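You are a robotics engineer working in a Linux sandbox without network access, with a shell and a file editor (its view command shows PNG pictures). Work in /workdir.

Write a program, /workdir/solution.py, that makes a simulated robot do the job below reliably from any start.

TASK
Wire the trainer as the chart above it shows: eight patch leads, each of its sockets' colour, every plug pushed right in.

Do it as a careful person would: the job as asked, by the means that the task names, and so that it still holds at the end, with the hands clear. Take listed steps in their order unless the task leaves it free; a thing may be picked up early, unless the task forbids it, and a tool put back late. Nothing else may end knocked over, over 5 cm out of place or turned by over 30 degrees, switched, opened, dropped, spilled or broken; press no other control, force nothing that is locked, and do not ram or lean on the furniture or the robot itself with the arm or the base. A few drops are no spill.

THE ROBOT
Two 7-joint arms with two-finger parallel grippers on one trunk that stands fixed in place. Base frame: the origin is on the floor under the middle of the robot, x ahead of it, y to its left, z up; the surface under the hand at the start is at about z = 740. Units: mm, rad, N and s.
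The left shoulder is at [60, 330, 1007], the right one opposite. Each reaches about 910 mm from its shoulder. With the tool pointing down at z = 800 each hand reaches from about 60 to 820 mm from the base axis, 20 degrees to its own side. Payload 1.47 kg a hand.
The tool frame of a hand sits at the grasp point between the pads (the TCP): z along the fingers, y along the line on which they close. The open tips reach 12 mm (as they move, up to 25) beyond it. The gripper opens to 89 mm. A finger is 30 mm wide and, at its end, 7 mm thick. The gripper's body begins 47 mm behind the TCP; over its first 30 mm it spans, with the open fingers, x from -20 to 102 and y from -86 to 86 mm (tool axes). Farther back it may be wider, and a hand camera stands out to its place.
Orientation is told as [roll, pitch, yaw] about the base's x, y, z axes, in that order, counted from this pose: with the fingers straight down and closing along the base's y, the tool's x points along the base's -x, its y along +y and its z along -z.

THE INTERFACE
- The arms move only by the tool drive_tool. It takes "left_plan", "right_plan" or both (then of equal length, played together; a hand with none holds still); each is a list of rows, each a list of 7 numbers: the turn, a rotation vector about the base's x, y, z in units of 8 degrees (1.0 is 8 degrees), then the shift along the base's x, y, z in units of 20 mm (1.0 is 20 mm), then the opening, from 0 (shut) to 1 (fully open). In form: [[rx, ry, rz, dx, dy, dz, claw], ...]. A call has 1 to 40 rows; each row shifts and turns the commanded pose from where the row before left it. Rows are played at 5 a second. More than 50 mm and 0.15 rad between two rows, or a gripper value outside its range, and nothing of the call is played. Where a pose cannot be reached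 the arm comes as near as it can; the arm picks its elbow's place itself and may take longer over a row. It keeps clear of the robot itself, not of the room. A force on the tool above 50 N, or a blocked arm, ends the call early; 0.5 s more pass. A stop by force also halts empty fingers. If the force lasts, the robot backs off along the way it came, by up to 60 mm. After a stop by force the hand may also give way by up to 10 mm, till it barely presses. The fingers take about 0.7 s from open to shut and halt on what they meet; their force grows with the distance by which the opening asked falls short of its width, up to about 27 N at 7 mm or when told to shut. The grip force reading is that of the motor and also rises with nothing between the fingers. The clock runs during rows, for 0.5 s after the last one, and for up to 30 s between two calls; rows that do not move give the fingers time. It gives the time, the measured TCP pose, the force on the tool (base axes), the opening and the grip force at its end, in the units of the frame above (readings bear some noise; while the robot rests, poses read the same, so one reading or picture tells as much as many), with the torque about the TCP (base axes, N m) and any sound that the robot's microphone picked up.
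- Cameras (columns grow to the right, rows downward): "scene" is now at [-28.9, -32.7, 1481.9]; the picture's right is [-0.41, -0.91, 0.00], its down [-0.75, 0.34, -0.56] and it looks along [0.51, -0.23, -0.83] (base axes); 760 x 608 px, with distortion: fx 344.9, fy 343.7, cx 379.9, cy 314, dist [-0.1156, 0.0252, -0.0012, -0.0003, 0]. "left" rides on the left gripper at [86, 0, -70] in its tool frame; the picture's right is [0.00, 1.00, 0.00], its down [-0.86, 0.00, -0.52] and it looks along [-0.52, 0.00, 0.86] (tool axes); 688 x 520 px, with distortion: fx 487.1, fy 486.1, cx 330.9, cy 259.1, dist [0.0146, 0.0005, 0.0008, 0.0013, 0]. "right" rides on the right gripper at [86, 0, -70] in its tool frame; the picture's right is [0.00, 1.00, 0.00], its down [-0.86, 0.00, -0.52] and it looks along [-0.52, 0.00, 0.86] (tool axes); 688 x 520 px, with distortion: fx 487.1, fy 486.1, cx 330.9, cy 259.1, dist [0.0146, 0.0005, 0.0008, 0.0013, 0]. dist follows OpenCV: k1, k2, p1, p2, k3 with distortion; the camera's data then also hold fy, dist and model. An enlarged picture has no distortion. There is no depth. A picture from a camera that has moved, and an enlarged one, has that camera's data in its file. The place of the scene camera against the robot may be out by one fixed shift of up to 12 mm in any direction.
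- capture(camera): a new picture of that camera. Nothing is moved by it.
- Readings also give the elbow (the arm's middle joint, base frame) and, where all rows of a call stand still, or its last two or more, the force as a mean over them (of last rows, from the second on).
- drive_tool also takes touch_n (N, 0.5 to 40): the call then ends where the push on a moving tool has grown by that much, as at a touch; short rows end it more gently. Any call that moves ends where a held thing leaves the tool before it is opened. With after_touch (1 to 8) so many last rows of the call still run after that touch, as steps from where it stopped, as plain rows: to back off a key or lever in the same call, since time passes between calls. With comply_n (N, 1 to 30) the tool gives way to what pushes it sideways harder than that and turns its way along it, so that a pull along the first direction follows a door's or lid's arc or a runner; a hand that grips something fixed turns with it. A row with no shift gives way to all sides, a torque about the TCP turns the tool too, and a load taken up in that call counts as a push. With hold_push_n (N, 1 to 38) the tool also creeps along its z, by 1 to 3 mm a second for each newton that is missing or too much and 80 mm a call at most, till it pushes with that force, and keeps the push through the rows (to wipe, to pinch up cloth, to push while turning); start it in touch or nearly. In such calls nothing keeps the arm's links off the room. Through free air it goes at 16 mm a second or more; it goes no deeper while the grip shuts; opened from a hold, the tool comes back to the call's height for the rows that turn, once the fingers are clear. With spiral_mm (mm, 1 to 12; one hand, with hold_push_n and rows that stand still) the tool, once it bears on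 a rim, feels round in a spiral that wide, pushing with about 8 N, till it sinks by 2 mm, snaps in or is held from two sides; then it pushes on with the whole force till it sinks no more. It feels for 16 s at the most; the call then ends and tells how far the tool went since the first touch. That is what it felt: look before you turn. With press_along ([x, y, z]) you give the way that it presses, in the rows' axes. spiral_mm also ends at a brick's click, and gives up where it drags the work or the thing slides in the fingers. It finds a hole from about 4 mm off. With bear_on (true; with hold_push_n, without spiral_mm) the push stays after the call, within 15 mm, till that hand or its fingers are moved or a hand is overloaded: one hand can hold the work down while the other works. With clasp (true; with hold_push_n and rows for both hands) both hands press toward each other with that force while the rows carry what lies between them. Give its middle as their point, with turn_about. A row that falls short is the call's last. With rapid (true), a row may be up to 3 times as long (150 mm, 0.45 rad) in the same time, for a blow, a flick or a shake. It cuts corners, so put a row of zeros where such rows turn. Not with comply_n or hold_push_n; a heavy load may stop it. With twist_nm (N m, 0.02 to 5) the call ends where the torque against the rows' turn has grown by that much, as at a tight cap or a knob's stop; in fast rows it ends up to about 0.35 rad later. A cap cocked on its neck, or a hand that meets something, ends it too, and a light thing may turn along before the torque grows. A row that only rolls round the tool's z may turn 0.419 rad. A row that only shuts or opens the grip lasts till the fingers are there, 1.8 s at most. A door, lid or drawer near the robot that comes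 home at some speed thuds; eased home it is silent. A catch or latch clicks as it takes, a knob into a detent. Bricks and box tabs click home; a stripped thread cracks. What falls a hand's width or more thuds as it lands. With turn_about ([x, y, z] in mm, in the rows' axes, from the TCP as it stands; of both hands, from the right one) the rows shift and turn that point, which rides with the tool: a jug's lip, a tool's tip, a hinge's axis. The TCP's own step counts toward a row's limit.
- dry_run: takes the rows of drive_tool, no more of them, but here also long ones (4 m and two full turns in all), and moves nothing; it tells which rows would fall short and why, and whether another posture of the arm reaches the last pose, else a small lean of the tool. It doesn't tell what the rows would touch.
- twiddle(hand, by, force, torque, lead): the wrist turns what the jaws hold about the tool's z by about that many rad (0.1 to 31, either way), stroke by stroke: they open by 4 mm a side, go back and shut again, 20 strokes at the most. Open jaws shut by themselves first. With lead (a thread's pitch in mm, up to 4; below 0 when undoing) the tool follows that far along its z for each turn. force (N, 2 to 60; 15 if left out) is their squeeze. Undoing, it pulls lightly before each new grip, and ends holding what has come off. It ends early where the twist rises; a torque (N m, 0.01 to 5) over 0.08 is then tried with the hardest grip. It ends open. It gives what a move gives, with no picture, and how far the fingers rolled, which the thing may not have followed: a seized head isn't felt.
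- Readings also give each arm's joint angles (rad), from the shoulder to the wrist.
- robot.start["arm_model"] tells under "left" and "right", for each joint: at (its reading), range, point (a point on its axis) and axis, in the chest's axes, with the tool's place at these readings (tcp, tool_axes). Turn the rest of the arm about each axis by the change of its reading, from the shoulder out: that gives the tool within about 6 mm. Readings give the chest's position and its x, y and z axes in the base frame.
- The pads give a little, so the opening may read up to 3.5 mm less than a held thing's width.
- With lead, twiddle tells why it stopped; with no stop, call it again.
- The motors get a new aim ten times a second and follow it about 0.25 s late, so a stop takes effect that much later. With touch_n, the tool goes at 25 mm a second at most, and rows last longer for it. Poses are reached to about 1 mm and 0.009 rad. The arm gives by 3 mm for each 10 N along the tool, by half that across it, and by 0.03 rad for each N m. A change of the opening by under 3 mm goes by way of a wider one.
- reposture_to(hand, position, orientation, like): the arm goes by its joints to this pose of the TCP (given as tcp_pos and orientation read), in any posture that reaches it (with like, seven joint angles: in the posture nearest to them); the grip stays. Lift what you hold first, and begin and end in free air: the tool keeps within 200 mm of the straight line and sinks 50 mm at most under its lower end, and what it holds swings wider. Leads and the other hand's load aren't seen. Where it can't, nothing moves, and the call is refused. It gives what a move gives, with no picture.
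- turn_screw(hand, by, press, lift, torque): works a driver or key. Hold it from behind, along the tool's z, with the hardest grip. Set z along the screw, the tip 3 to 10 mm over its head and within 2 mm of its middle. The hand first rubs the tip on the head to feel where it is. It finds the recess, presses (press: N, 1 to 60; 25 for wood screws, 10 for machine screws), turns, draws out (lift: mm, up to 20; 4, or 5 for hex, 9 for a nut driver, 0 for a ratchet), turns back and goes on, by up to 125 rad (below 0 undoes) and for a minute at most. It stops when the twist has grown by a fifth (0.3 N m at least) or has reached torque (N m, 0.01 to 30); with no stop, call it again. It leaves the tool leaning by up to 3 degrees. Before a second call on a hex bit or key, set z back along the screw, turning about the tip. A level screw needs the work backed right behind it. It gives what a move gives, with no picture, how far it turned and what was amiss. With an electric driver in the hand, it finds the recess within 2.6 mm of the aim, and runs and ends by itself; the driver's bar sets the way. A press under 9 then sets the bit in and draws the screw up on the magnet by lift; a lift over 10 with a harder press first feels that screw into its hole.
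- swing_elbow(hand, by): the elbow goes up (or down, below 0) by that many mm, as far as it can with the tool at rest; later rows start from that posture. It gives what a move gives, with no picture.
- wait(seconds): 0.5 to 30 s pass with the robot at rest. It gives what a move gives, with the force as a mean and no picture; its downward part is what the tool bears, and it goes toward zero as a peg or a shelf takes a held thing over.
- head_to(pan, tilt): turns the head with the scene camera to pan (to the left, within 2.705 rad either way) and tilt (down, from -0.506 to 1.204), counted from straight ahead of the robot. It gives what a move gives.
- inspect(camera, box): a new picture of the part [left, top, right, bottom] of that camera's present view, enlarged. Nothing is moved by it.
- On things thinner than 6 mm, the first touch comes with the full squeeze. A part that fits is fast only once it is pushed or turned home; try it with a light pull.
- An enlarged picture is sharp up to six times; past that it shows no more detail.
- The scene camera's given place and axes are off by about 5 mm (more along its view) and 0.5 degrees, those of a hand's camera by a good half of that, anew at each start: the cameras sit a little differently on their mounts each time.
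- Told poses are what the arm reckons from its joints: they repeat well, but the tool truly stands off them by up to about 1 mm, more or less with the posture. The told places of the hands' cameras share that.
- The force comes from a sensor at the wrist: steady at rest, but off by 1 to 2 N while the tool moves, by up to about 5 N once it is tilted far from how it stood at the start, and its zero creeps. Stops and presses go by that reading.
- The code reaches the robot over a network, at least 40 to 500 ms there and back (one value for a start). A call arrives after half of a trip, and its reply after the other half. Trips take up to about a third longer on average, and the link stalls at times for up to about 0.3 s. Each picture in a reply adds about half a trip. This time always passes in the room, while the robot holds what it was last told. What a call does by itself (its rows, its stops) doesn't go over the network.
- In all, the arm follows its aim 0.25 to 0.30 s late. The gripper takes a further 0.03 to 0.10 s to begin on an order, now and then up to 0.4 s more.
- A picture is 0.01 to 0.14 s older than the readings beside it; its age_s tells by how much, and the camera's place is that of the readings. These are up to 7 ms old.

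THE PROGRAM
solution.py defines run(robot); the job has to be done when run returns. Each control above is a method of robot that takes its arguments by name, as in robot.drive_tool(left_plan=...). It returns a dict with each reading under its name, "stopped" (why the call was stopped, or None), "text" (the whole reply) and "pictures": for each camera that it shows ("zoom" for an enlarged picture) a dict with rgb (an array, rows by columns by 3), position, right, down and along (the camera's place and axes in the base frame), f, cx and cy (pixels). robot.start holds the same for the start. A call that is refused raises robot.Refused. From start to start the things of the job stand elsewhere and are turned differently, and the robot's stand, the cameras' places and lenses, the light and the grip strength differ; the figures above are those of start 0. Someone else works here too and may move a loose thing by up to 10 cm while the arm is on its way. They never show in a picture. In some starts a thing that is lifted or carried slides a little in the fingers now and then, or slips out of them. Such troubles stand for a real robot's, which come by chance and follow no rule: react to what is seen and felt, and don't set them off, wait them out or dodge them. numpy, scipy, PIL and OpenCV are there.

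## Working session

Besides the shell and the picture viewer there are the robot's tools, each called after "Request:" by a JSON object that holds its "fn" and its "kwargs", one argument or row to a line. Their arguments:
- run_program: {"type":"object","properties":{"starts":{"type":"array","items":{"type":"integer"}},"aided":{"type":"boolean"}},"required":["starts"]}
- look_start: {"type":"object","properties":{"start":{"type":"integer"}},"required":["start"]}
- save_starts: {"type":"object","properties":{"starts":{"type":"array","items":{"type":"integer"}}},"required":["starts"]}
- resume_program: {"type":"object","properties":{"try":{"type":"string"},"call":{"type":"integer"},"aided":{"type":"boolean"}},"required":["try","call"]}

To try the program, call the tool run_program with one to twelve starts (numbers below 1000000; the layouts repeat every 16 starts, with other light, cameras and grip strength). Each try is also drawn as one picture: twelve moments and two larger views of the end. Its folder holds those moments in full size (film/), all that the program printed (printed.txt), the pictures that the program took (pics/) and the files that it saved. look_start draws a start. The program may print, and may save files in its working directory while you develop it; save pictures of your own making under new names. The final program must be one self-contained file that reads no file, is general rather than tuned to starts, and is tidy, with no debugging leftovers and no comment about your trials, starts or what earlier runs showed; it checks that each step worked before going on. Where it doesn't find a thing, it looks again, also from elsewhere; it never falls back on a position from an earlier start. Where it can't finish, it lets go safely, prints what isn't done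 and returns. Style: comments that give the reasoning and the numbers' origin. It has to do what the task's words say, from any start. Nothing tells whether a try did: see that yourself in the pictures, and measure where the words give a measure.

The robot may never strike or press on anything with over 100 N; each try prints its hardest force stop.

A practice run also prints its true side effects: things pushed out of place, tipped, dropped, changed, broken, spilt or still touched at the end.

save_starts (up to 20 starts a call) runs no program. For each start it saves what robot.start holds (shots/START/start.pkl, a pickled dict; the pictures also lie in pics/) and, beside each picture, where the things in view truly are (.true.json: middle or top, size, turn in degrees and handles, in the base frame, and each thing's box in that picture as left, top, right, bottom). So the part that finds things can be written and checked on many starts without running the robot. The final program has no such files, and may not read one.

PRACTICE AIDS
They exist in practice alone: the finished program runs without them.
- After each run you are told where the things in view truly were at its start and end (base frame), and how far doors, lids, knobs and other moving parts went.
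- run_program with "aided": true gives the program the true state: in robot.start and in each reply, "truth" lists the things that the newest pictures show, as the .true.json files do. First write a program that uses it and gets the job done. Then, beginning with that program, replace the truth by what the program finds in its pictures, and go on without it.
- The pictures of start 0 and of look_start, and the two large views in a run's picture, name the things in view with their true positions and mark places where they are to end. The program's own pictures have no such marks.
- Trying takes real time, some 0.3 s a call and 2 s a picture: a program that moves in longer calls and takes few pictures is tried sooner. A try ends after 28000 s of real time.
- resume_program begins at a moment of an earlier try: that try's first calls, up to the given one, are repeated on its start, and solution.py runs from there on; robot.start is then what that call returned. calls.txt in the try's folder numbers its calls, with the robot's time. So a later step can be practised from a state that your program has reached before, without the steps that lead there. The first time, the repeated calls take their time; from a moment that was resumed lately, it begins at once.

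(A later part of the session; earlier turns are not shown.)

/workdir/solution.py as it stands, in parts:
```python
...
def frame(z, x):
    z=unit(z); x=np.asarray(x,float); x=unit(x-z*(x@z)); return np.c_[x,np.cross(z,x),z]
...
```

```bash
cd /workdir
mkdir -p src; cat > src/10_geometry.py <<'E'
import numpy as np
import cv2
from scipy import ndimage
from scipy.optimize import least_squares
from scipy.spatial.transform import Rotation

UP = np.array([0.0, 0.0, 1.0])
TOOL_DOWN = np.diag([-1.0, 1.0, -1.0])   # tool axes (columns) at roll = pitch = yaw = 0
HANDS = ("left", "right")

# The trainer and its bench, measured from camera pictures (mm). The bench frame has its origin
# on the bench under the middle of the sloping face, x toward the wall, y to the left, z up.
PITCH, ROW_GAP, RING_R = 42.0, 84.0, 9.0
FACE_Z = 89.0                            # height of the face's middle
FACE_N = np.array([-1.0, 0.0, 1.0]) / np.sqrt(2)     # the face slopes at 45 degrees
FACE_UP = np.array([1.0, 0.0, 1.0]) / np.sqrt(2)
BOX_FRONT, BOX_BACK, BOX_SIDE, BOX_TOP = -68.0, 110.0, 184.0, 158.0
BENCH_FRONT, BENCH_BACK, BENCH_SIDE = -255.0, 240.0, 728.0
# Sockets 0-7 are the upper row and 8-15 the lower one, each from left to right.
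SOCKETS = np.array([FACE_Z * UP + row * ROW_GAP * FACE_UP + [0, (3.5 - i) * PITCH, 0]
                    for row in (0.5, -0.5) for i in range(8)])

# A plug, along its axis from the front face of its body (mm), measured from close pictures.
PIN_LEN, BODY_LEN, PLUG_LEN, BODY_R, CORD_R = 16.0, 31.0, 42.0, 6.5, 1.8
CORD_LEN = 280.0

# The lower corner of a nearly shut finger pad on the camera's side, in the tool frame.
PAD_CORNER = np.array([15.0, 0.0, 25.0])
FULL_OPEN = 89.0


def unit(v):
    v = np.asarray(v, float)
    return v / np.linalg.norm(v, axis=-1, keepdims=True)


def turn(axis, degrees):
    return Rotation.from_rotvec(unit(axis) * np.radians(degrees)).as_matrix()


def angle_between(Ra, Rb):
    return Rotation.from_matrix(Ra @ Rb.T).magnitude()


def hold_frame(pin, back, slant):
    """Tool axes that hold a plug pointing along `pin`, with the hand on the side `back` of it
    and `slant` degrees between pin and fingers. The camera is then behind the plug."""
    pin = unit(pin)
    back = unit(back - pin * (back @ pin))
    c, s = np.cos(np.radians(slant)), np.sin(np.radians(slant))
    z, x = c * pin - s * back, -s * pin - c * back
    return np.column_stack([x, np.cross(z, x), z])


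def line_of_poses(a, b, step=15.0, step_rad=0.08):
    """Evenly spaced poses (position, axes) after a, up to and including b."""
    rv = Rotation.from_matrix(b[1] @ a[1].T).as_rotvec()
    n = max(1, int(np.ceil(max(np.linalg.norm(b[0] - a[0]) / step, np.linalg.norm(rv) / step_rad))))
    return [(a[0] + (b[0] - a[0]) * k / n, Rotation.from_rotvec(rv * k / n).as_matrix() @ a[1])
            for k in range(1, n + 1)]


class Bench:
    """Where the bench frame lies in the robot's base frame."""

    def __init__(self, origin, yaw):
        self.origin, self.yaw = np.array(origin, float), float(yaw)
        self.axes = turn(UP, np.degrees(yaw))

    def point(self, p):
        return self.origin + np.asarray(p, float) @ self.axes.T

    def way(self, d):
        return np.asarray(d, float) @ self.axes.T

    def local(self, p):
        return (np.asarray(p, float) - self.origin) @ self.axes

    @staticmethod
    def trainer_gap(q):
        """Distance of bench-frame points from the trainer's case (negative inside)."""
        over_face = (q - FACE_Z * UP) @ FACE_N
        profile = np.maximum.reduce([over_face, BOX_FRONT - q[..., 0], q[..., 0] - BOX_BACK,
                                     q[..., 2] - BOX_TOP])
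        side = np.abs(q[..., 1]) - BOX_SIDE
        return np.where((profile > 0) & (side > 0), np.hypot(profile, side), np.maximum(profile, side))

    def gap(self, p):
        """Distance of base-frame points from bench top, trainer, back wall and left wall."""
        q = self.local(p)
        return np.minimum.reduce([q[..., 2], BENCH_BACK - 10 - q[..., 0], BENCH_SIDE - q[..., 1],
                                  self.trainer_gap(q)])


E
cat > src/20_arm.py <<'E'
class Arm:
    """Kinematics of one arm from robot.start["arm_model"], with spheres for its bulk.

    drive_tool solves the joints locally and stalls at a joint's end, so postures are chosen here."""

    # Spheres: (index of the joint that carries it, offset from that joint's point with all joints
    # at zero, radius). The radii are generous guesses from the scene camera's view of the arm.
    LINK_BALLS = [(1, (0, 0, 110), 68), (1, (0, 0, 200), 62), (3, (0, 0, 0), 100),
                  (3, (-77, 0, 95), 68), (3, (-77, 0, 180), 55), (3, (-77, 0, 260), 62),
                  (4, (0, 0, 0), 80), (5, (-76, 0, 0), 58), (5, (-76, 0, 60), 48)]
    # Spheres in the tool frame: flange, body, cable box, knuckles, camera and its bracket, fingers.
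    HAND_BALLS = [((0, 0, -140), 42), ((0, 22, -100), 38), ((0, -22, -100), 38),
                  ((0, 50, -125), 25), ((0, -50, -125), 25), ((0, 30, -55), 22), ((0, -30, -55), 22),
                  ((86, 0, -72), 22), ((60, 0, -105), 16), ((0, 0, -15), 20), ((0, 0, 10), 10)]

    def __init__(self, start, hand):
        model, chest = start["arm_model"][hand], np.array(start["chest position"], float)
        self.hand = hand
        self.limits = np.array(model["range"], float)
        # Beyond these the wrist folds into the forearm, and the forearm into the upper arm.
        self.limits[5, 1] = min(self.limits[5, 1], 2.45)
        self.limits[3, 1] = min(self.limits[3, 1], 3.0)
        self._set(np.array(model["point"]) + chest, unit(model["axis"]), np.array(model["tcp"]) + chest,
                  Rotation.from_matrix(np.array(model["tool_axes"]).T).as_matrix())
        tcp, axes, points, joint_axes, _ = self.chain(-np.array([model["at"]], float))
        self._set(points[0], joint_axes[0], tcp[0], axes[0])
        self.shoulder = self.points[0]
        self.radii = np.array([b[2] for b in self.LINK_BALLS] + [b[1] for b in self.HAND_BALLS], float)
        self.rng = np.random.default_rng(1)

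    def _set(self, points, axes, tcp, tool):
        self.points, self.axes, self.tcp, self.tool = points, axes, tcp, tool
        self.skew = [np.cross(np.eye(3), a) for a in axes]

    def chain(self, Q):
        """For postures Q (n x 7): TCP, tool axes, joint points, joint axes and link rotations."""
        R, t = np.broadcast_to(np.eye(3), (len(Q), 3, 3)), np.zeros((len(Q), 3))
        points, axes, links = [], [], []
        sin, cos = np.sin(Q), np.cos(Q)
        for i, K in enumerate(self.skew):
            p = R @ self.points[i] + t
            points.append(p)
            axes.append(R @ self.axes[i])
            R = R @ (np.eye(3) + sin[:, i, None, None] * K + (1 - cos[:, i, None, None]) * (K @ K))
            t = p - R @ self.points[i]
            links.append(R)
        return R @ self.tcp + t, R @ self.tool, np.stack(points, 1), np.stack(axes, 1), links

    def pose(self, q):
        tcp, axes = self.chain(np.array([q], float))[:2]
        return tcp[0], axes[0]

    def balls(self, Q):
        tcp, axes, points, _, links = self.chain(Q)
        return np.stack([points[:, j] + links[j] @ np.array(o, float) for j, o, _ in self.LINK_BALLS]
                        + [tcp + axes @ np.array(o, float) for o, _ in self.HAND_BALLS], 1)

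    @staticmethod
    def _jacobian(tcp, points, axes):
        # Lengths count in units of 300 mm, so that they weigh about as much as radians.
        return np.concatenate([np.cross(axes, tcp[:, None] - points) / 300, axes], 2).transpose(0, 2, 1)

    def solve(self, pose, Q, rounds=40):
        """Damped least squares from each posture of Q. Returns the postures and which arrived."""
        Q = np.array(Q, float)
        low, high = self.limits[:, 0] + 0.06, self.limits[:, 1] - 0.06
        for _ in range(rounds + 1):
            tcp, R, points, axes, _ = self.chain(Q)
            miss = np.hstack([(pose[0] - tcp) / 300,
                              Rotation.from_matrix(pose[1] @ R.transpose(0, 2, 1)).as_rotvec()])
            size = np.linalg.norm(miss, axis=1, keepdims=True)
            if size.max() < 5e-4:
                break
            J = self._jacobian(tcp, points, axes)
            # A joint near its end is moved less, and the spare freedom is used to lead it away.
            near = np.clip(1 - (high - Q) / 0.4, 0, 1) - np.clip(1 - (Q - low) / 0.4, 0, 1)
            away = -0.25 * near * np.abs(near) * np.minimum(1, 8 * size)
            W = J * (1.02 - np.abs(near) ** 2)[:, None]
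            want = miss * np.minimum(1, 0.5 / (size + 1e-9)) - (J @ away[..., None])[..., 0]
            dual = np.linalg.solve(W @ J.transpose(0, 2, 1) + 4e-4 * np.eye(6), want[..., None])
            step = away + (W.transpose(0, 2, 1) @ dual)[..., 0]
            Q = np.clip(Q + step / np.maximum(1, np.abs(step).max(1, keepdims=True) / 0.6), low, high)
        return Q, size[:, 0] < 2e-3

    def postures(self, pose, near=None, count=48):
        """A spread of postures that reach the pose."""
        if np.linalg.norm(pose[0] - 247 * pose[1][:, 2] - self.shoulder) > 725:
            return np.zeros((0, 7))     # the wrist, 247 mm behind the TCP, is out of reach
        seeds = self.rng.uniform([-2.6, -1.2, -2.6, 1.0, -3, -1.3, -3], [2.6, 1.2, 2.6, 2.5, 3, 1.9, 3], (count, 7))
        if near is not None:
            seeds[:count // 3] = near + self.rng.normal(size=(count // 3, 7)) * 0.45
            seeds[0] = near
        Q, ok = self.solve(pose, np.clip(seeds, *self.limits.T))
        return Q[ok]

    def follow(self, Q, poses):
        """Carry postures along a line of poses. Returns all steps (poses x n x 7) and which got through."""
        steps, good = [], np.ones(len(Q), bool)
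        for pose in poses:
            nxt, ok = self.solve(pose, Q, 8)
            good &= ok & (np.abs(nxt - Q).max(1) < 0.45)
            Q = nxt
            steps.append(Q)
        return np.array(steps), good

    def strain(self, Q):
        """A cost that grows near the ends of the joints and near singular postures."""
        tcp, _, points, axes, _ = self.chain(Q)
        weakest = np.linalg.svd(self._jacobian(tcp, points, axes), compute_uv=False)[:, -1]
        room = np.minimum(Q - self.limits[:, 0], self.limits[:, 1] - Q)
        return (6 * (np.clip(1 - room / 0.45, 0, 1) ** 2).sum(1)
                + 8 * np.clip(1 - weakest / 0.25, 0, 1) ** 2)

    def clearance(self, Q, bench, other=None):
        """Per posture: how far the links, and how far the hand, stay from the room and the robot."""
        B, r, n = self.balls(Q), self.radii, len(self.LINK_BALLS)
        gap = bench.gap(B) if bench is not None else B[..., 2] - 900
        # The mast of the head stands at x = -100; the arm's own column is under its shoulder.
        gap = np.minimum(gap, np.hypot(B[..., 0] + 100, B[..., 1]) - np.where(B[..., 2] > 1350, 130, 60))
        column = B[:, 3:] - self.shoulder
        column[..., 2] = np.maximum(column[..., 2], 0)
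        gap[:, 3:] = np.minimum(gap[:, 3:], np.linalg.norm(column, axis=2) - 85)
        upper = np.linalg.norm(B[:, 6:, None] - B[:, None, :3], axis=3) - r[:3]
        gap[:, 6:] = np.minimum(gap[:, 6:], upper.min(2))
        fore = np.linalg.norm(B[:, n:, None] - B[:, None, 3:6], axis=3) - r[3:6]
        gap[:, n:] = np.minimum(gap[:, n:], fore.min(2) + 10)
        if other is not None:
            gap = np.minimum(gap, (np.linalg.norm(B[:, :, None] - other[0], axis=3) - other[1]).min(2) - 15)
        gap -= r
        return gap[:, :n].min(1), gap[:, n:].min(1)

    def bulk(self, q):
        """Centres and radii of the whole arm at a posture, as an obstacle for the other one."""
        column = self.shoulder + np.outer([0, -120, -240], UP)
        return np.vstack([self.balls(np.array([q], float))[0], column]), np.r_[self.radii, 105, 70, 70]


E
cat > tmp/f1.py <<'E'
import pickle,time
exec(open('src/10_geometry.py').read()); exec(open('src/20_arm.py').read())
np.set_printoptions(precision=2,suppress=True,linewidth=150)
st=pickle.load(open('shots/1/start.pkl','rb')); arms={h:Arm(st,h) for h in HANDS}
print(arms['left'].pose([0.59, -0.62, -0.482, 2.435, -0.281, 1.283, -2.873])[0])
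tip=np.array([-27.9,0,44.4])
def best(a,b,pose):
    Q=a.postures(pose)
    if not len(Q): return None,None
    l,h=a.clearance(Q,b); c=a.strain(Q)+np.clip(40-l,0,None)/15; c[(l<10)|(h<-3)]=99; i=c.argmin(); return (c[i],Q[i]) if c[i]<99 else (None,None)
f=lambda c:' -' if c is None else '%2d'%min(c,20)
t=time.time()
for C in ([513,8],[446,410],[667,167],[511,-243],[658,9],[461,-94]):
    b=Bench([*C,740],0); print(C)
    for h in HANDS:
        a=arms[h]; line=''
        for row,azs in ((8,(75,55,-55,-75)),(0,(50,0,-50))):
            for az in azs:
                R=hold_frame(-FACE_N,np.cos(np.radians(az))*FACE_UP+[0,np.sin(np.radians(az)),0],60)
                line+=f' |{"B" if row else "T"}{az}:'+''.join(f(best(a,b,(b.point(SOCKETS[row+i])-R@tip,R))[0]) for i in (0,2,3,4,5,7))
        print(h[0],line)
print(time.time()-t)
E
python3 tmp/f1.py
```

```text
[379.11 330.41 999.41]
[513, 8]
l  |B75: 0 0 0 0 0 0 |B55: 0 0 0 0 0 0 |B-55: 0 0 0 0 5 - |B-75: 0 0 0 010 - |T50: 0 0 0 0 0 0 |T0: 0 0 0 0 0 - |T-50: 0 0 0 - - -
r  |B75: - - 1 0 0 0 |B55: - - 0 0 0 0 |B-55: 0 0 0 0 0 0 |B-75: 0 0 0 0 0 0 |T50: - - - 2 0 0 |T0: - 0 0 0 0 0 |T-50: 0 0 0 0 0 0
[446, 410]
l  |B75: 0 0 0 0 0 0 |B55: 0 0 0 0 0 0 |B-55: 0 0 0 0 0 0 |B-75: 0 0 0 0 0 0 |T50: 0 0 0 0 0 0 |T0: 0 0 0 0 0 0 |T-50: 0 0 0 0 0 0
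r  |B75: - - - - - - |B55: - - - - - - |B-55: - 0 0 0 0 0 |B-75: - 0 0 0 0 0 |T50: - - - - - - |T0: - - - - - - |T-50: - - 2 0 0 0
[667, 167]
l  |B75: 0 0 0 0 0 0 |B55: 0 0 0 0 0 0 |B-55: 0 0 0 0 1 - |B-75: 0 0 0 0 0 - |T50: 0 0 0 0 0 0 |T0: 1 3 5 - - - |T-50: 0 0 2 - - -
r  |B75: - - - - - - |B55: - - - - - - |B-55: 3 0 0 0 0 0 |B-75: 0 0 0 0 0 0 |T50: - - - - - - |T0: - - - - - - |T-50: - - 2 0 0 0
[511, -243]
l  |B75: 0 0 0 0 0 0 |B55: 0 0 0 0 0 0 |B-55: - - - - - - |B-75: - - - - - - |T50: 0 0 0 0 0 6 |T0: 0 - - - - - |T-50: - - - - - -
r  |B75: 0 0 0 0 0 0 |B55: 0 0 0 0 0 0 |B-55: 0 0 0 0 0 0 |B-75: 0 0 0 0 0 0 |T50: 0 0 0 0 0 0 |T0: 0 0 0 0 0 0 |T-50: 0 0 0 0 0 0
[658, 9]
l  |B75: 0 0 0 0 0 0 |B55: 0 0 0 0 0 0 |B-55: 0 4 - - - - |B-75: 0 0 - - - - |T50: 0 0 0 0 0 0 |T0: 4 - - - - - |T-50: 8 - - - - -
r  |B75: - - - - 2 0 |B55: - - - - - 0 |B-55: 0 0 0 0 0 0 |B-75: 0 0 0 0 0 0 |T50: - - - - - - |T0: - - - - - 8 |T-50: 0 0 0 0 0 0
[461, -94]
l  |B75: 0 0 0 0 0 0 |B55: 0 0 0 0 0 0 |B-55: 0 0 2 - - - |B-75: 0 0 6 - - - |T50: 0 0 0 0 0 0 |T0: 0 0 0 0 0 - |T-50: 0 1 - - - -
r  |B75: 1 0 0 0 0 0 |B55: 0 0 0 0 0 0 |B-55: 0 0 0 0 0 0 |B-75: 0 0 0 0 0 0 |T50: - 0 0 0 0 0 |T0: 0 0 0 0 0 0 |T-50: 0 0 0 0 0 0
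9.626636505126953
```

```bash
cd /workdir; cat > src/30_camera.py <<'E'
class View:
    """One picture with its camera's place, for going between pixels and the base frame."""

    def __init__(self, picture):
        self.rgb = np.asarray(picture["rgb"], np.uint8)
        self.eye = np.array(picture["position"], float)
        self.axes = np.column_stack([picture["right"], picture["down"], picture["along"]]).astype(float)
        self.K = np.array([[picture["f"], 0, picture["cx"]],
                           [0, picture.get("fy", picture["f"]), picture["cy"]], [0, 0, 1.0]])
        self.dist = np.array(picture.get("dist", np.zeros(5)), float)
        self.size = np.array(self.rgb.shape[1::-1])
        self._colours = None

    def project(self, points):
        p = (np.asarray(points, float) - self.eye) @ self.axes
        n = p[..., :2] / np.maximum(p[..., 2:], 1e-3)
        r2 = np.minimum((n ** 2).sum(-1, keepdims=True), 3.0)
        k1, k2, p1, p2, k3 = self.dist
        x, y = n[..., :1], n[..., 1:]
        n = n * (1 + r2 * (k1 + r2 * (k2 + r2 * k3))) + (r2 < 3.0) * np.concatenate(
            [2 * p1 * x * y + p2 * (r2 + 2 * x * x), p1 * (r2 + 2 * y * y) + 2 * p2 * x * y], -1)
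        return np.clip(n * np.diag(self.K)[:2] + self.K[:2, 2], -1e4, 1e4)

    def shows(self, points, margin=0):
        uv = self.project(points)
        return ((uv >= margin) & (uv <= self.size - 1 - margin)).all(-1)

    def rays(self, pixels):
        n = cv2.undistortPoints(np.asarray(pixels, float).reshape(-1, 1, 2), self.K, self.dist)[:, 0]
        return unit(np.column_stack([n, np.ones(len(n))]) @ self.axes.T)

    def on_plane(self, pixels, point, normal=UP):
        d = self.rays(pixels)
        return self.eye + d * (((point - self.eye) @ normal) / (d @ normal))[:, None]

    def sample(self, image, points):
        """Values of an image at the pixels of base-frame points (a x b x 3); 0 outside it."""
        uv = self.project(points).astype(np.float32)
        return cv2.remap(image, uv[..., 0], uv[..., 1], cv2.INTER_LINEAR)

    def colours(self):
        """For each lead colour, how surely (0 to 1) each pixel has it."""
        if self._colours is None:
            self._colours = colour_maps(self.rgb)
        return self._colours


# Hue (degrees), hue tolerance and least saturation of each colour. Bench, walls and the trainer's
# case stay under these saturations once the picture's colour cast is taken out.
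COLOURS = {"red": (0, 22, 0.42), "yellow": (47, 17, 0.45), "green": (140, 35, 0.36), "blue": (217, 20, 0.52)}


def colour_maps(rgb):
    image = cv2.GaussianBlur(rgb.astype(np.float32), (0, 0), 0.7)
    few = image[::6, ::6].reshape(-1, 3)
    few = few[(few.min(1) > 0.55 * few.max(1)) & (few.max(1) > 50)]
    if len(few) > 100:
        grey = np.median(few / few.mean(1, keepdims=True), axis=0)
        image = image / grey.astype(np.float32) ** 0.7
    hue, sat, val = cv2.split(cv2.cvtColor(image / 255, cv2.COLOR_RGB2HSV))
    lit = np.clip((val - 0.09) / 0.05, 0, 1)
    return {name: (np.clip((tol - np.abs((hue - h + 180) % 360 - 180)) / 8 + 0.5, 0, 1)
                   * np.clip((sat - s) / 0.24 + 0.5, 0, 1) * lit).astype(np.float32)
            for name, (h, tol, s) in COLOURS.items()}


class Mount:
    """The true place of a hand camera on its gripper. The told one is out by a few mm, which is
    more than a socket allows; the open fingers, whose place is known, show by how much."""

    def __init__(self):
        self.shift, self.roll, self.known = np.zeros(3), 0.0, False

    def apply(self, view, tool_axes):
        view.eye = view.eye + tool_axes @ self.shift
        view.axes = view.axes @ turn(UP, self.roll)
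        return view

    @staticmethod
    def finger_edges(width):
        """Outline edges of the open fingers in the tool frame: two ends and a point off the finger."""
        edges = []
        for s in (-1, 1):
            y = s * width / 2
            edges += [((13.0, y + s * 2.5, 12.6), (13.0, y + s * 5.0, 12.6), (13.0, y + s * 4, 20)),
                      ((6.0, y, 12.6), (-10.0, y, 12.6), (0, y - s * 8, 12.6)),
                      ((-15.0, y, 6.0), (-15.0, y, -6.0), (-15.0, y - s * 8, 0))]
        return np.array(edges)

    def learn(self, picture, pose, width):
        """Fit shift and roll to the fingers' outline. False if the background is too dark for it."""
        base = View(picture)
        grey = cv2.GaussianBlur(base.rgb.max(2).astype(np.float32), (0, 0), 0.8)
        edges = pose[0] + self.finger_edges(width) @ pose[1].T
        along = np.linspace(0, 1, 9)[:, None]
        reach = np.arange(-26, 26.1, 0.5)

        def outline(x):
            trial = Mount()
            trial.shift, trial.roll = x[:3], x[3]
            uv = trial.apply(View(picture), pose[1]).project(edges)
            normal = unit((uv[:, 1] - uv[:, 0])[:, ::-1] * [1, -1])
            normal *= np.sign(((uv[:, 2] - uv[:, 0]) * normal).sum(1))[:, None]
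            return uv[:, None, 0] + along * (uv[:, None, 1] - uv[:, None, 0]), normal

        # A coarse search for the offset that puts dark inside the outline and light outside it.
        dark = cv2.GaussianBlur((grey < 0.5 * np.percentile(grey, 60)).astype(np.float32), (0, 0), 1.5)
        spots, normal = outline(np.zeros(4))
        tries = np.array([base.axes @ (a, b, c) @ pose[1] for a in np.arange(-6, 6.1, 1)
                          for b in np.arange(-6, 6.1, 1) for c in (-4, 0, 4)])
        uv = base.project(edges[None, :, :2].mean(2) - (tries @ pose[1].T)[:, None])
        inner, outer = [cv2.remap(dark, *(uv + k * normal).astype(np.float32).transpose(2, 0, 1), cv2.INTER_LINEAR)
                        for k in (-4, 4)]
        x = np.r_[tries[(inner - outer).sum(1).argmax()], 0]
        for span in (9, 4):
            spots, normal = outline(x)
            t = reach[np.abs(reach) <= span]
            uv = (spots[:, :, None] + t[:, None] * normal[:, None, None]).reshape(-1, len(t), 2).astype(np.float32)
            slope = np.gradient(cv2.remap(grey, uv[..., 0], uv[..., 1], cv2.INTER_LINEAR), axis=1)
            weight = np.clip(slope - 0.6 * slope.max(1, keepdims=True), 0, None) + 1e-9
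            found = (uv * weight[..., None]).sum(1) / weight.sum(1, keepdims=True)
            found, sharp = found.reshape(spots.shape), (slope.max(1) > 3).reshape(spots.shape[:2])

            def misfit(x):
                spots, normal = outline(x)
                return np.r_[(((spots - found) * normal[:, None]).sum(2) * sharp).ravel(), x[3] * 3]

            fit = least_squares(misfit, x, loss="soft_l1", f_scale=0.5)
            x = fit.x
        good = sharp & (np.abs(fit.fun[:-1]).reshape(sharp.shape) < 2.0)
        self.res = fit.fun[:-1].reshape(sharp.shape).mean(1)  # DEV
        if good.sum(1).min() < 4 or np.abs(x[:3]).max() > 8:
            return False
        self.shift, self.roll, self.known = x[:3], x[3], True
        return True


E
cat > tmp/c1.py <<'E'
import pickle,time
for f in ('10_geometry','20_arm','30_camera'): exec(open(f'src/{f}.py').read())
np.set_printoptions(precision=2,suppress=True,linewidth=150)
X=[];RR=[];ims=[]
for s in range(16):
    st=pickle.load(open(f'shots/{s}/start.pkl','rb')); l=''
    for h in HANDS:
        pose=(np.array(st[h+'_tcp_pos']),Rotation.from_euler('xyz',st[h+'_orientation']).as_matrix()@TOOL_DOWN); m=Mount()
        ok=m.learn(st['pictures'][h],pose,st[h+'_grip_width']); l+=f' {ok} {m.shift} {m.roll:.2f} told {((st["pictures"][h]["position"]-pose[0])@pose[1])}'
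        if ok: X.append([*m.shift,m.roll]); RR.append(m.res)
        if s<2:
            v=m.apply(View(st['pictures'][h]),pose[1]); im=cv2.resize((255*(v.rgb[330:,::1,::-1]/255)**0.5).astype(np.uint8),None,fx=2,fy=2)
            for e in v.project(pose[0]+m.finger_edges(st[h+'_grip_width'])@pose[1].T): cv2.line(im,*[tuple(((e[k]+.5-[0,330])*2).astype(int)) for k in (0,1)],(0,0,255),1)
            ims.append(im)
    if s<5: print(s,l)
print(len(X),np.mean(X,0),np.std(X,0),np.mean(RR,0),np.std(RR,0))
s=pickle.load(open('runs/003_start1/f_left.pkl','rb')); v=View(s['pictures']['left']); pose=(np.array(s['left_tcp_pos']),Rotation.from_euler('xyz',s['left_orientation']).as_matrix()@TOOL_DOWN)
st=pickle.load(open(f'shots/1/start.pkl','rb')); m=Mount(); m.learn(st['pictures']['left'],(np.array(st['left_tcp_pos']),Rotation.from_euler('xyz',st['left_orientation']).as_matrix()@TOOL_DOWN),88.9); m.apply(v,pose[1])
P=v.on_plane([[275,314],[298,314],[264,369],[240,369],[221,465],[190,480],[179,510],[373,314],[394,314],[426,368],[445,465],[488,505]],pose[0]+pose[1][:,0]*13,pose[1][:,0]); print((P-pose[0])@pose[1])
cv2.imwrite('tmp/a.png',np.vstack(ims[:2]))
E
python3 tmp/c1.py
```

```text
0  False [0. 0. 0.] 0.00 told [ 86.2   -0.47 -69.5 ] False [0. 0. 0.] 0.00 told [ 85.56  -1.11 -70.07]
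1  False [0. 0. 0.] 0.00 told [ 86.9   0.6 -69.4] False [0. 0. 0.] 0.00 told [ 87.5    1.73 -70.  ]
2  False [0. 0. 0.] 0.00 told [ 86.6   -0.57 -69.5 ] False [0. 0. 0.] 0.00 told [ 87.9  -0.7 -70.3]
3  False [0. 0. 0.] 0.00 told [ 85.81   1.16 -69.5 ] False [0. 0. 0.] 0.00 told [ 85.29   1.7  -70.16]
4  False [0. 0. 0.] 0.00 told [ 86.6   0.6 -70.1] False [0. 0. 0.] 0.00 told [ 87.1    1.63 -70.1 ]
4 [ 0.81 -0.68  0.24  0.  ] [1.58 0.9  3.49 0.2 ] [-0.29  0.51 -1.81 -0.31  0.51 -1.91] [0.01 0.02 0.27 0.03 0.01 0.22]
[[ 13.   -13.27  26.51]
 [ 13.    -7.6   26.51]
 [ 13.   -13.73   7.39]
 [ 13.   -18.84   7.4 ]
 [ 13.   -18.37 -15.8 ]
 [ 13.   -22.98 -18.62]
 [ 13.   -23.41 -23.81]
 [ 13.    10.89  26.49]
 [ 13.    16.06  26.5 ]
 [ 13.    20.77   7.7 ]
 [ 13.    20.06 -15.78]
 [ 13.    25.4  -22.94]]
```

View /workdir/tmp/a.png

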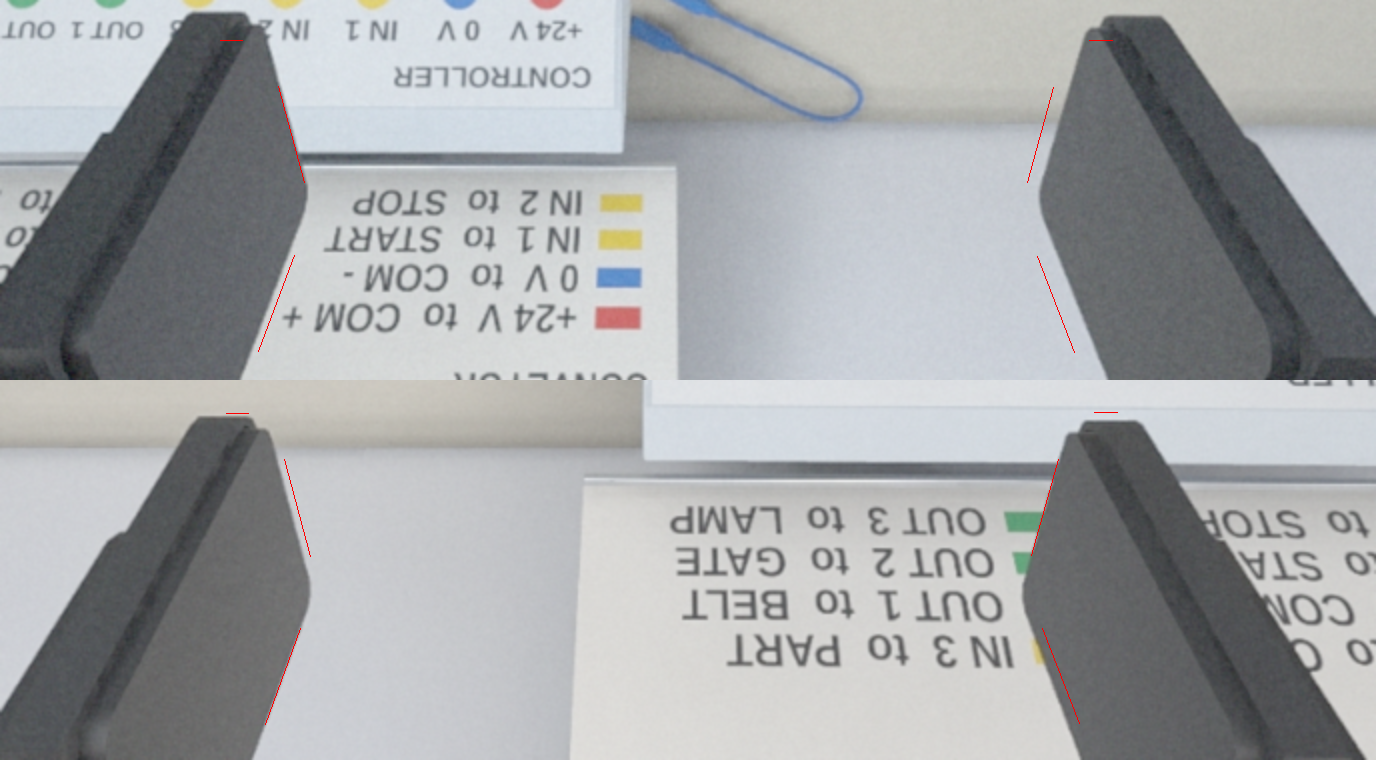

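```bash
cd /workdir; cat > tmp/c2.py <<'E'
import pickle,time,glob
for f in ('10_geometry','20_arm','30_camera'): exec(open(f'src/{f}.py').read())
np.set_printoptions(precision=2,suppress=True,linewidth=170)
st=pickle.load(open(f'shots/1/start.pkl','rb'))
C0=np.array([[0,1,0],[-.8554,0,-.518],[-.518,0,.8554]]).T
for h in HANDS:
  a=Arm(st,h)
  for f in ['shots/1/start.pkl']+sorted(glob.glob('runs/00[345]*/*.pkl')):
    s=pickle.load(open(f,'rb'))
    if h not in s['pictures']: continue
    v=View(s['pictures'][h]); p,R=np.array(s[h+'_tcp_pos']),Rotation.from_euler('xyz',s[h+'_orientation']).as_matrix()@TOOL_DOWN
    pf,Rf=a.pose(s[h+'_joint angles']); rv=lambda M:np.degrees(Rotation.from_matrix(M).as_rotvec())
    print(h[0],f[5:8],f[-8:-4],'cam/tcp',(v.eye-p)@R,rv(R.T@v.axes@C0.T),'cam/fk',(v.eye-pf)@Rf,rv(Rf.T@v.axes@C0.T),'tcp/fk',(p-pf)@Rf)
E
python3 tmp/c2.py
```

```text
l /1/ tart cam/tcp [ 86.9   0.6 -69.4] [-0.02  0.08  0.04] cam/fk [ 87.28   0.64 -69.86] [0.04 0.03 0.12] tcp/fk [ 0.31 -0.14 -0.54]
l 003 left cam/tcp [ 86.73   0.41 -68.99] [-0.01  0.05  0.08] cam/fk [ 86.96   0.47 -69.02] [0.05 0.04 0.11] tcp/fk [ 0.21 -0.06 -0.06]
l 003 left cam/tcp [ 86.6    0.58 -69.4 ] [0.   0.13 0.05] cam/fk [ 86.78   0.68 -69.23] [ 0.    0.16 -0.08] tcp/fk [0.21 0.29 0.21]
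l 004 t1/a cam/tcp [ 87.25  -0.5  -69.81] [ 0.04 -0.05  0.01] cam/fk [ 86.7   -0.53 -69.69] [ 0.01 -0.02  0.08] tcp/fk [-0.5  -0.1   0.18]
l 004 t1/b cam/tcp [ 86.98  -0.48 -69.94] [ 0.06  0.06 -0.  ] cam/fk [ 87.31  -0.27 -70.01] [-0.04  0.05 -0.05] tcp/fk [ 0.31  0.4  -0.08]
l 004 t1/c cam/tcp [ 87.06  -0.68 -69.88] [ 0.05  0.07 -0.  ] cam/fk [ 87.39  -0.26 -70.05] [-0.05  0.06 -0.05] tcp/fk [ 0.32  0.61 -0.2 ]
l 004 t1/d cam/tcp [ 87.1   -0.59 -70.  ] [0.05 0.06 0.  ] cam/fk [ 86.91  -0.58 -69.91] [0.02 0.03 0.04] tcp/fk [-0.23 -0.01  0.04]
l 004 t1/i cam/tcp [ 86.95  -0.36 -69.9 ] [ 0.06 -0.01 -0.  ] cam/fk [ 87.23  -0.39 -69.97] [0.03 0.05 0.02] tcp/fk [ 0.35 -0.03  0.02]
l 005 t1/c cam/tcp [ 86.3    1.18 -70.34] [-0.04  0.02  0.04] cam/fk [ 86.19   1.3  -69.99] [-0.08 -0.01  0.05] tcp/fk [-0.14  0.15  0.31]
l 005 t1/d cam/tcp [ 86.39   0.7  -70.18] [ 0.02  0.1  -0.08] cam/fk [ 86.38   0.71 -69.96] [0.04 0.17 0.  ] tcp/fk [ 0.08 -0.14  0.32]
r /1/ tart cam/tcp [ 87.5    1.73 -70.  ] [0.04 0.04 0.03] cam/fk [ 87.83   1.34 -69.95] [0.01 0.14 0.  ] tcp/fk [ 0.46 -0.31  0.21]
r 003 ight cam/tcp [ 86.78   0.85 -69.65] [0.01 0.01 0.16] cam/fk [ 87.17   1.28 -69.87] [-0.09  0.07  0.04] tcp/fk [ 0.46  0.74 -0.13]
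r 003 ight cam/tcp [ 87.71   1.21 -69.4 ] [-0.04  0.01 -0.1 ] cam/fk [ 88.38   1.73 -69.7 ] [-0.1   0.05 -0.13] tcp/fk [ 0.72  0.64 -0.22]
r 003 ight cam/tcp [ 87.28   1.69 -69.73] [0.11 0.1  0.07] cam/fk [ 87.87   1.   -69.75] [0.12 0.17 0.08] tcp/fk [ 0.67 -0.71  0.09]
r 003 ight cam/tcp [ 85.13   1.4  -69.06] [0.07 0.11 0.02] cam/fk [ 84.9    1.2  -68.95] [-0.02  0.12  0.04] tcp/fk [-0.21 -0.13  0.13]
r 004 t1/h cam/tcp [ 87.48   1.3  -68.8 ] [0.03 0.07 0.06] cam/fk [ 87.57   1.06 -68.84] [-0.    0.02  0.04] tcp/fk [ 0.03 -0.18 -0.12]
```

```bash
cd /workdir; python3 - <<'E'
s=open('src/30_camera.py').read()
i=s.index('class Mount:')
s=s[:i]+'''class Mount:
    """The true place of a hand camera on its gripper. The told one is out by a few mm, which is
    more than a socket allows; the open fingers, whose place is known, show by how much."""

    def __init__(self, picture, pose):
        view = View(picture)
        self.eye, self.axes = (view.eye - pose[0]) @ pose[1], pose[1].T @ view.axes
        self.known = False

    def view(self, picture, pose):
        view = View(picture)
        view.eye, view.axes = pose[0] + pose[1] @ self.eye, pose[1] @ self.axes
        return view

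    @staticmethod
    def finger_edges(width):
        """Outline edges of the open fingers in the tool frame: two ends and a point off the finger.
        They are the fingertip, the pad's end and the pad's far side."""
        edges = []
        for s in (-1, 1):
            y = s * width / 2
            edges += [((G[0], y + s * 3, 12.6), (G[0], y + s * 6, 12.6), (G[0], y + s * 4, 20)),
                      ((6.0, y, G[1]), (-9.0, y, G[1]), (0, y - s * 8, G[1])),
                      ((G[2], y, 5.0), (G[2], y, -7.0), (G[2], y - s * 8, 0))]
        return np.array(edges)

    def learn(self, picture, width):
        """Fit place and roll to the fingers' outline. False if the background is too dark for it."""
        view = View(picture)
        grey = cv2.GaussianBlur(view.rgb.max(2).astype(np.float32), (0, 0), 0.8)
        edges = self.finger_edges(width)
        along = np.linspace(0, 1, 9)[:, None]

        def outline(x):
            view.eye, view.axes = self.eye + x[:3], self.axes @ turn(UP, x[3])
            uv = view.project(edges)
            normal = unit((uv[:, 1] - uv[:, 0])[:, ::-1] * [1, -1])
            normal *= np.sign(((uv[:, 2] - uv[:, 0]) * normal).sum(1))[:, None]
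            return uv[:, None, 0] + along * (uv[:, None, 1] - uv[:, None, 0]), normal

        def pick(image, uv):
            return cv2.remap(image, *uv.astype(np.float32).transpose(2, 0, 1), cv2.INTER_LINEAR)

        # A coarse search for the offset that puts dark inside the outline and light outside it.
        dark = cv2.GaussianBlur((grey < 0.5 * np.percentile(grey, 60)).astype(np.float32), (0, 0), 2.0)
        normal = outline(np.zeros(4))[1]
        steps = np.arange(-7, 7.1, 0.7)
        tries = np.array([self.axes @ (a, b, c) for a in steps for b in steps for c in steps[::2]])
        uv = view.project(edges[None, :, :2].mean(2) - tries[:, None])
        x = np.r_[tries[(pick(dark, uv - 3 * normal) - pick(dark, uv + 3 * normal)).sum(1).argmax()], 0]
        for span in (7, 4):
            spots, normal = outline(x)
            t = np.arange(-span, span + 0.1, 0.5)
            uv = (spots[:, :, None] + t[:, None] * normal[:, None, None]).reshape(-1, len(t), 2)
            slope = np.gradient(pick(grey, uv), axis=1)
            weight = np.clip(slope - 0.6 * slope.max(1, keepdims=True), 0, None) + 1e-9
            found = ((uv * weight[..., None]).sum(1) / weight.sum(1, keepdims=True)).reshape(spots.shape)
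            sharp = (slope.max(1) > 3).reshape(spots.shape[:2])

            def misfit(x):
                spots, normal = outline(x)
                return np.r_[(((spots - found) * normal[:, None]).sum(2) * sharp).ravel(), x[3]]

            fit = least_squares(misfit, x, loss="soft_l1", f_scale=0.5)
            x = fit.x
        good = sharp & (np.abs(fit.fun[:-1]).reshape(sharp.shape) < 1.2)
        self.res = fit.fun[:-1].reshape(sharp.shape).mean(1); self.x = x  # DEV
        if good.sum(1).min() < 5:
            return False
        self.eye, self.axes, self.known = self.eye + x[:3], self.axes @ turn(UP, x[3]), True
        return True


'''
open('src/30_camera.py','w').write(s)
E
cat > tmp/c1.py <<'E'
import pickle,time
for f in ('10_geometry','20_arm','30_camera'): exec(open(f'src/{f}.py').read())
np.set_printoptions(precision=2,suppress=True,linewidth=150)
S=[pickle.load(open(f'shots/{s}/start.pkl','rb')) for s in range(16)]
def go(g):
    global G; G=g; X=[];RR=[];n=0
    for st in S:
        for h in HANDS:
            pose=(np.array(st[h+'_tcp_pos']),Rotation.from_euler('xyz',st[h+'_orientation']).as_matrix()@TOOL_DOWN); m=Mount(st['pictures'][h],pose); e=m.eye.copy()
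            n+=m.learn(st['pictures'][h],st[h+'_grip_width']); X.append([*(e+m.x[:3]-[86,0,-70]),m.x[3]]); RR.append(m.res)
    print(g,n,np.mean(X,0),np.std(X,0),np.median(RR,0),np.std(RR,0)); return np.mean(X,0),np.median(RR,0)
go([15,12.6,-15]); go([15,12.6,-14]); go([16,12.6,-14]); go([16,12,-14.5]);go([15,12,-15])
E
python3 tmp/c1.py
```

```text
[15, 12.6, -15] 29 [-0.02 -0.05  2.02 -0.02] [1.96 1.67 3.02 0.2 ] [ 0.2  -0.31  0.55  0.2  -0.35  0.61] [0.07 0.1  0.16 0.06 0.19 0.17]
[15, 12.6, -14] 32 [ 0.32 -0.04  1.75 -0.01] [1.98 1.67 3.06 0.19] [-0.21  0.31 -0.53 -0.18  0.25 -0.5 ] [0.13 0.09 0.15 0.07 0.16 0.18]
[16, 12.6, -14] 31 [ 0.98 -0.05  2.02 -0.02] [1.96 1.67 3.02 0.2 ] [ 0.2  -0.31  0.55  0.19 -0.35  0.63] [0.06 0.1  0.15 0.06 0.12 0.16]
[16, 12, -14.5] 0 [ 1.39 -0.07  1.46 -0.05] [1.99 1.67 2.98 0.27] [ 0.28 -0.46  2.13  0.28 -0.49  2.27] [0.22 0.43 0.56 0.35 0.21 0.49]
[15, 12, -15] 0 [ 0.43 -0.07  1.44 -0.05] [1.97 1.67 2.97 0.27] [ 0.27 -0.44  1.33  0.26 -0.46  1.44] [0.12 0.48 0.38 0.07 0.13 0.2 ]
```

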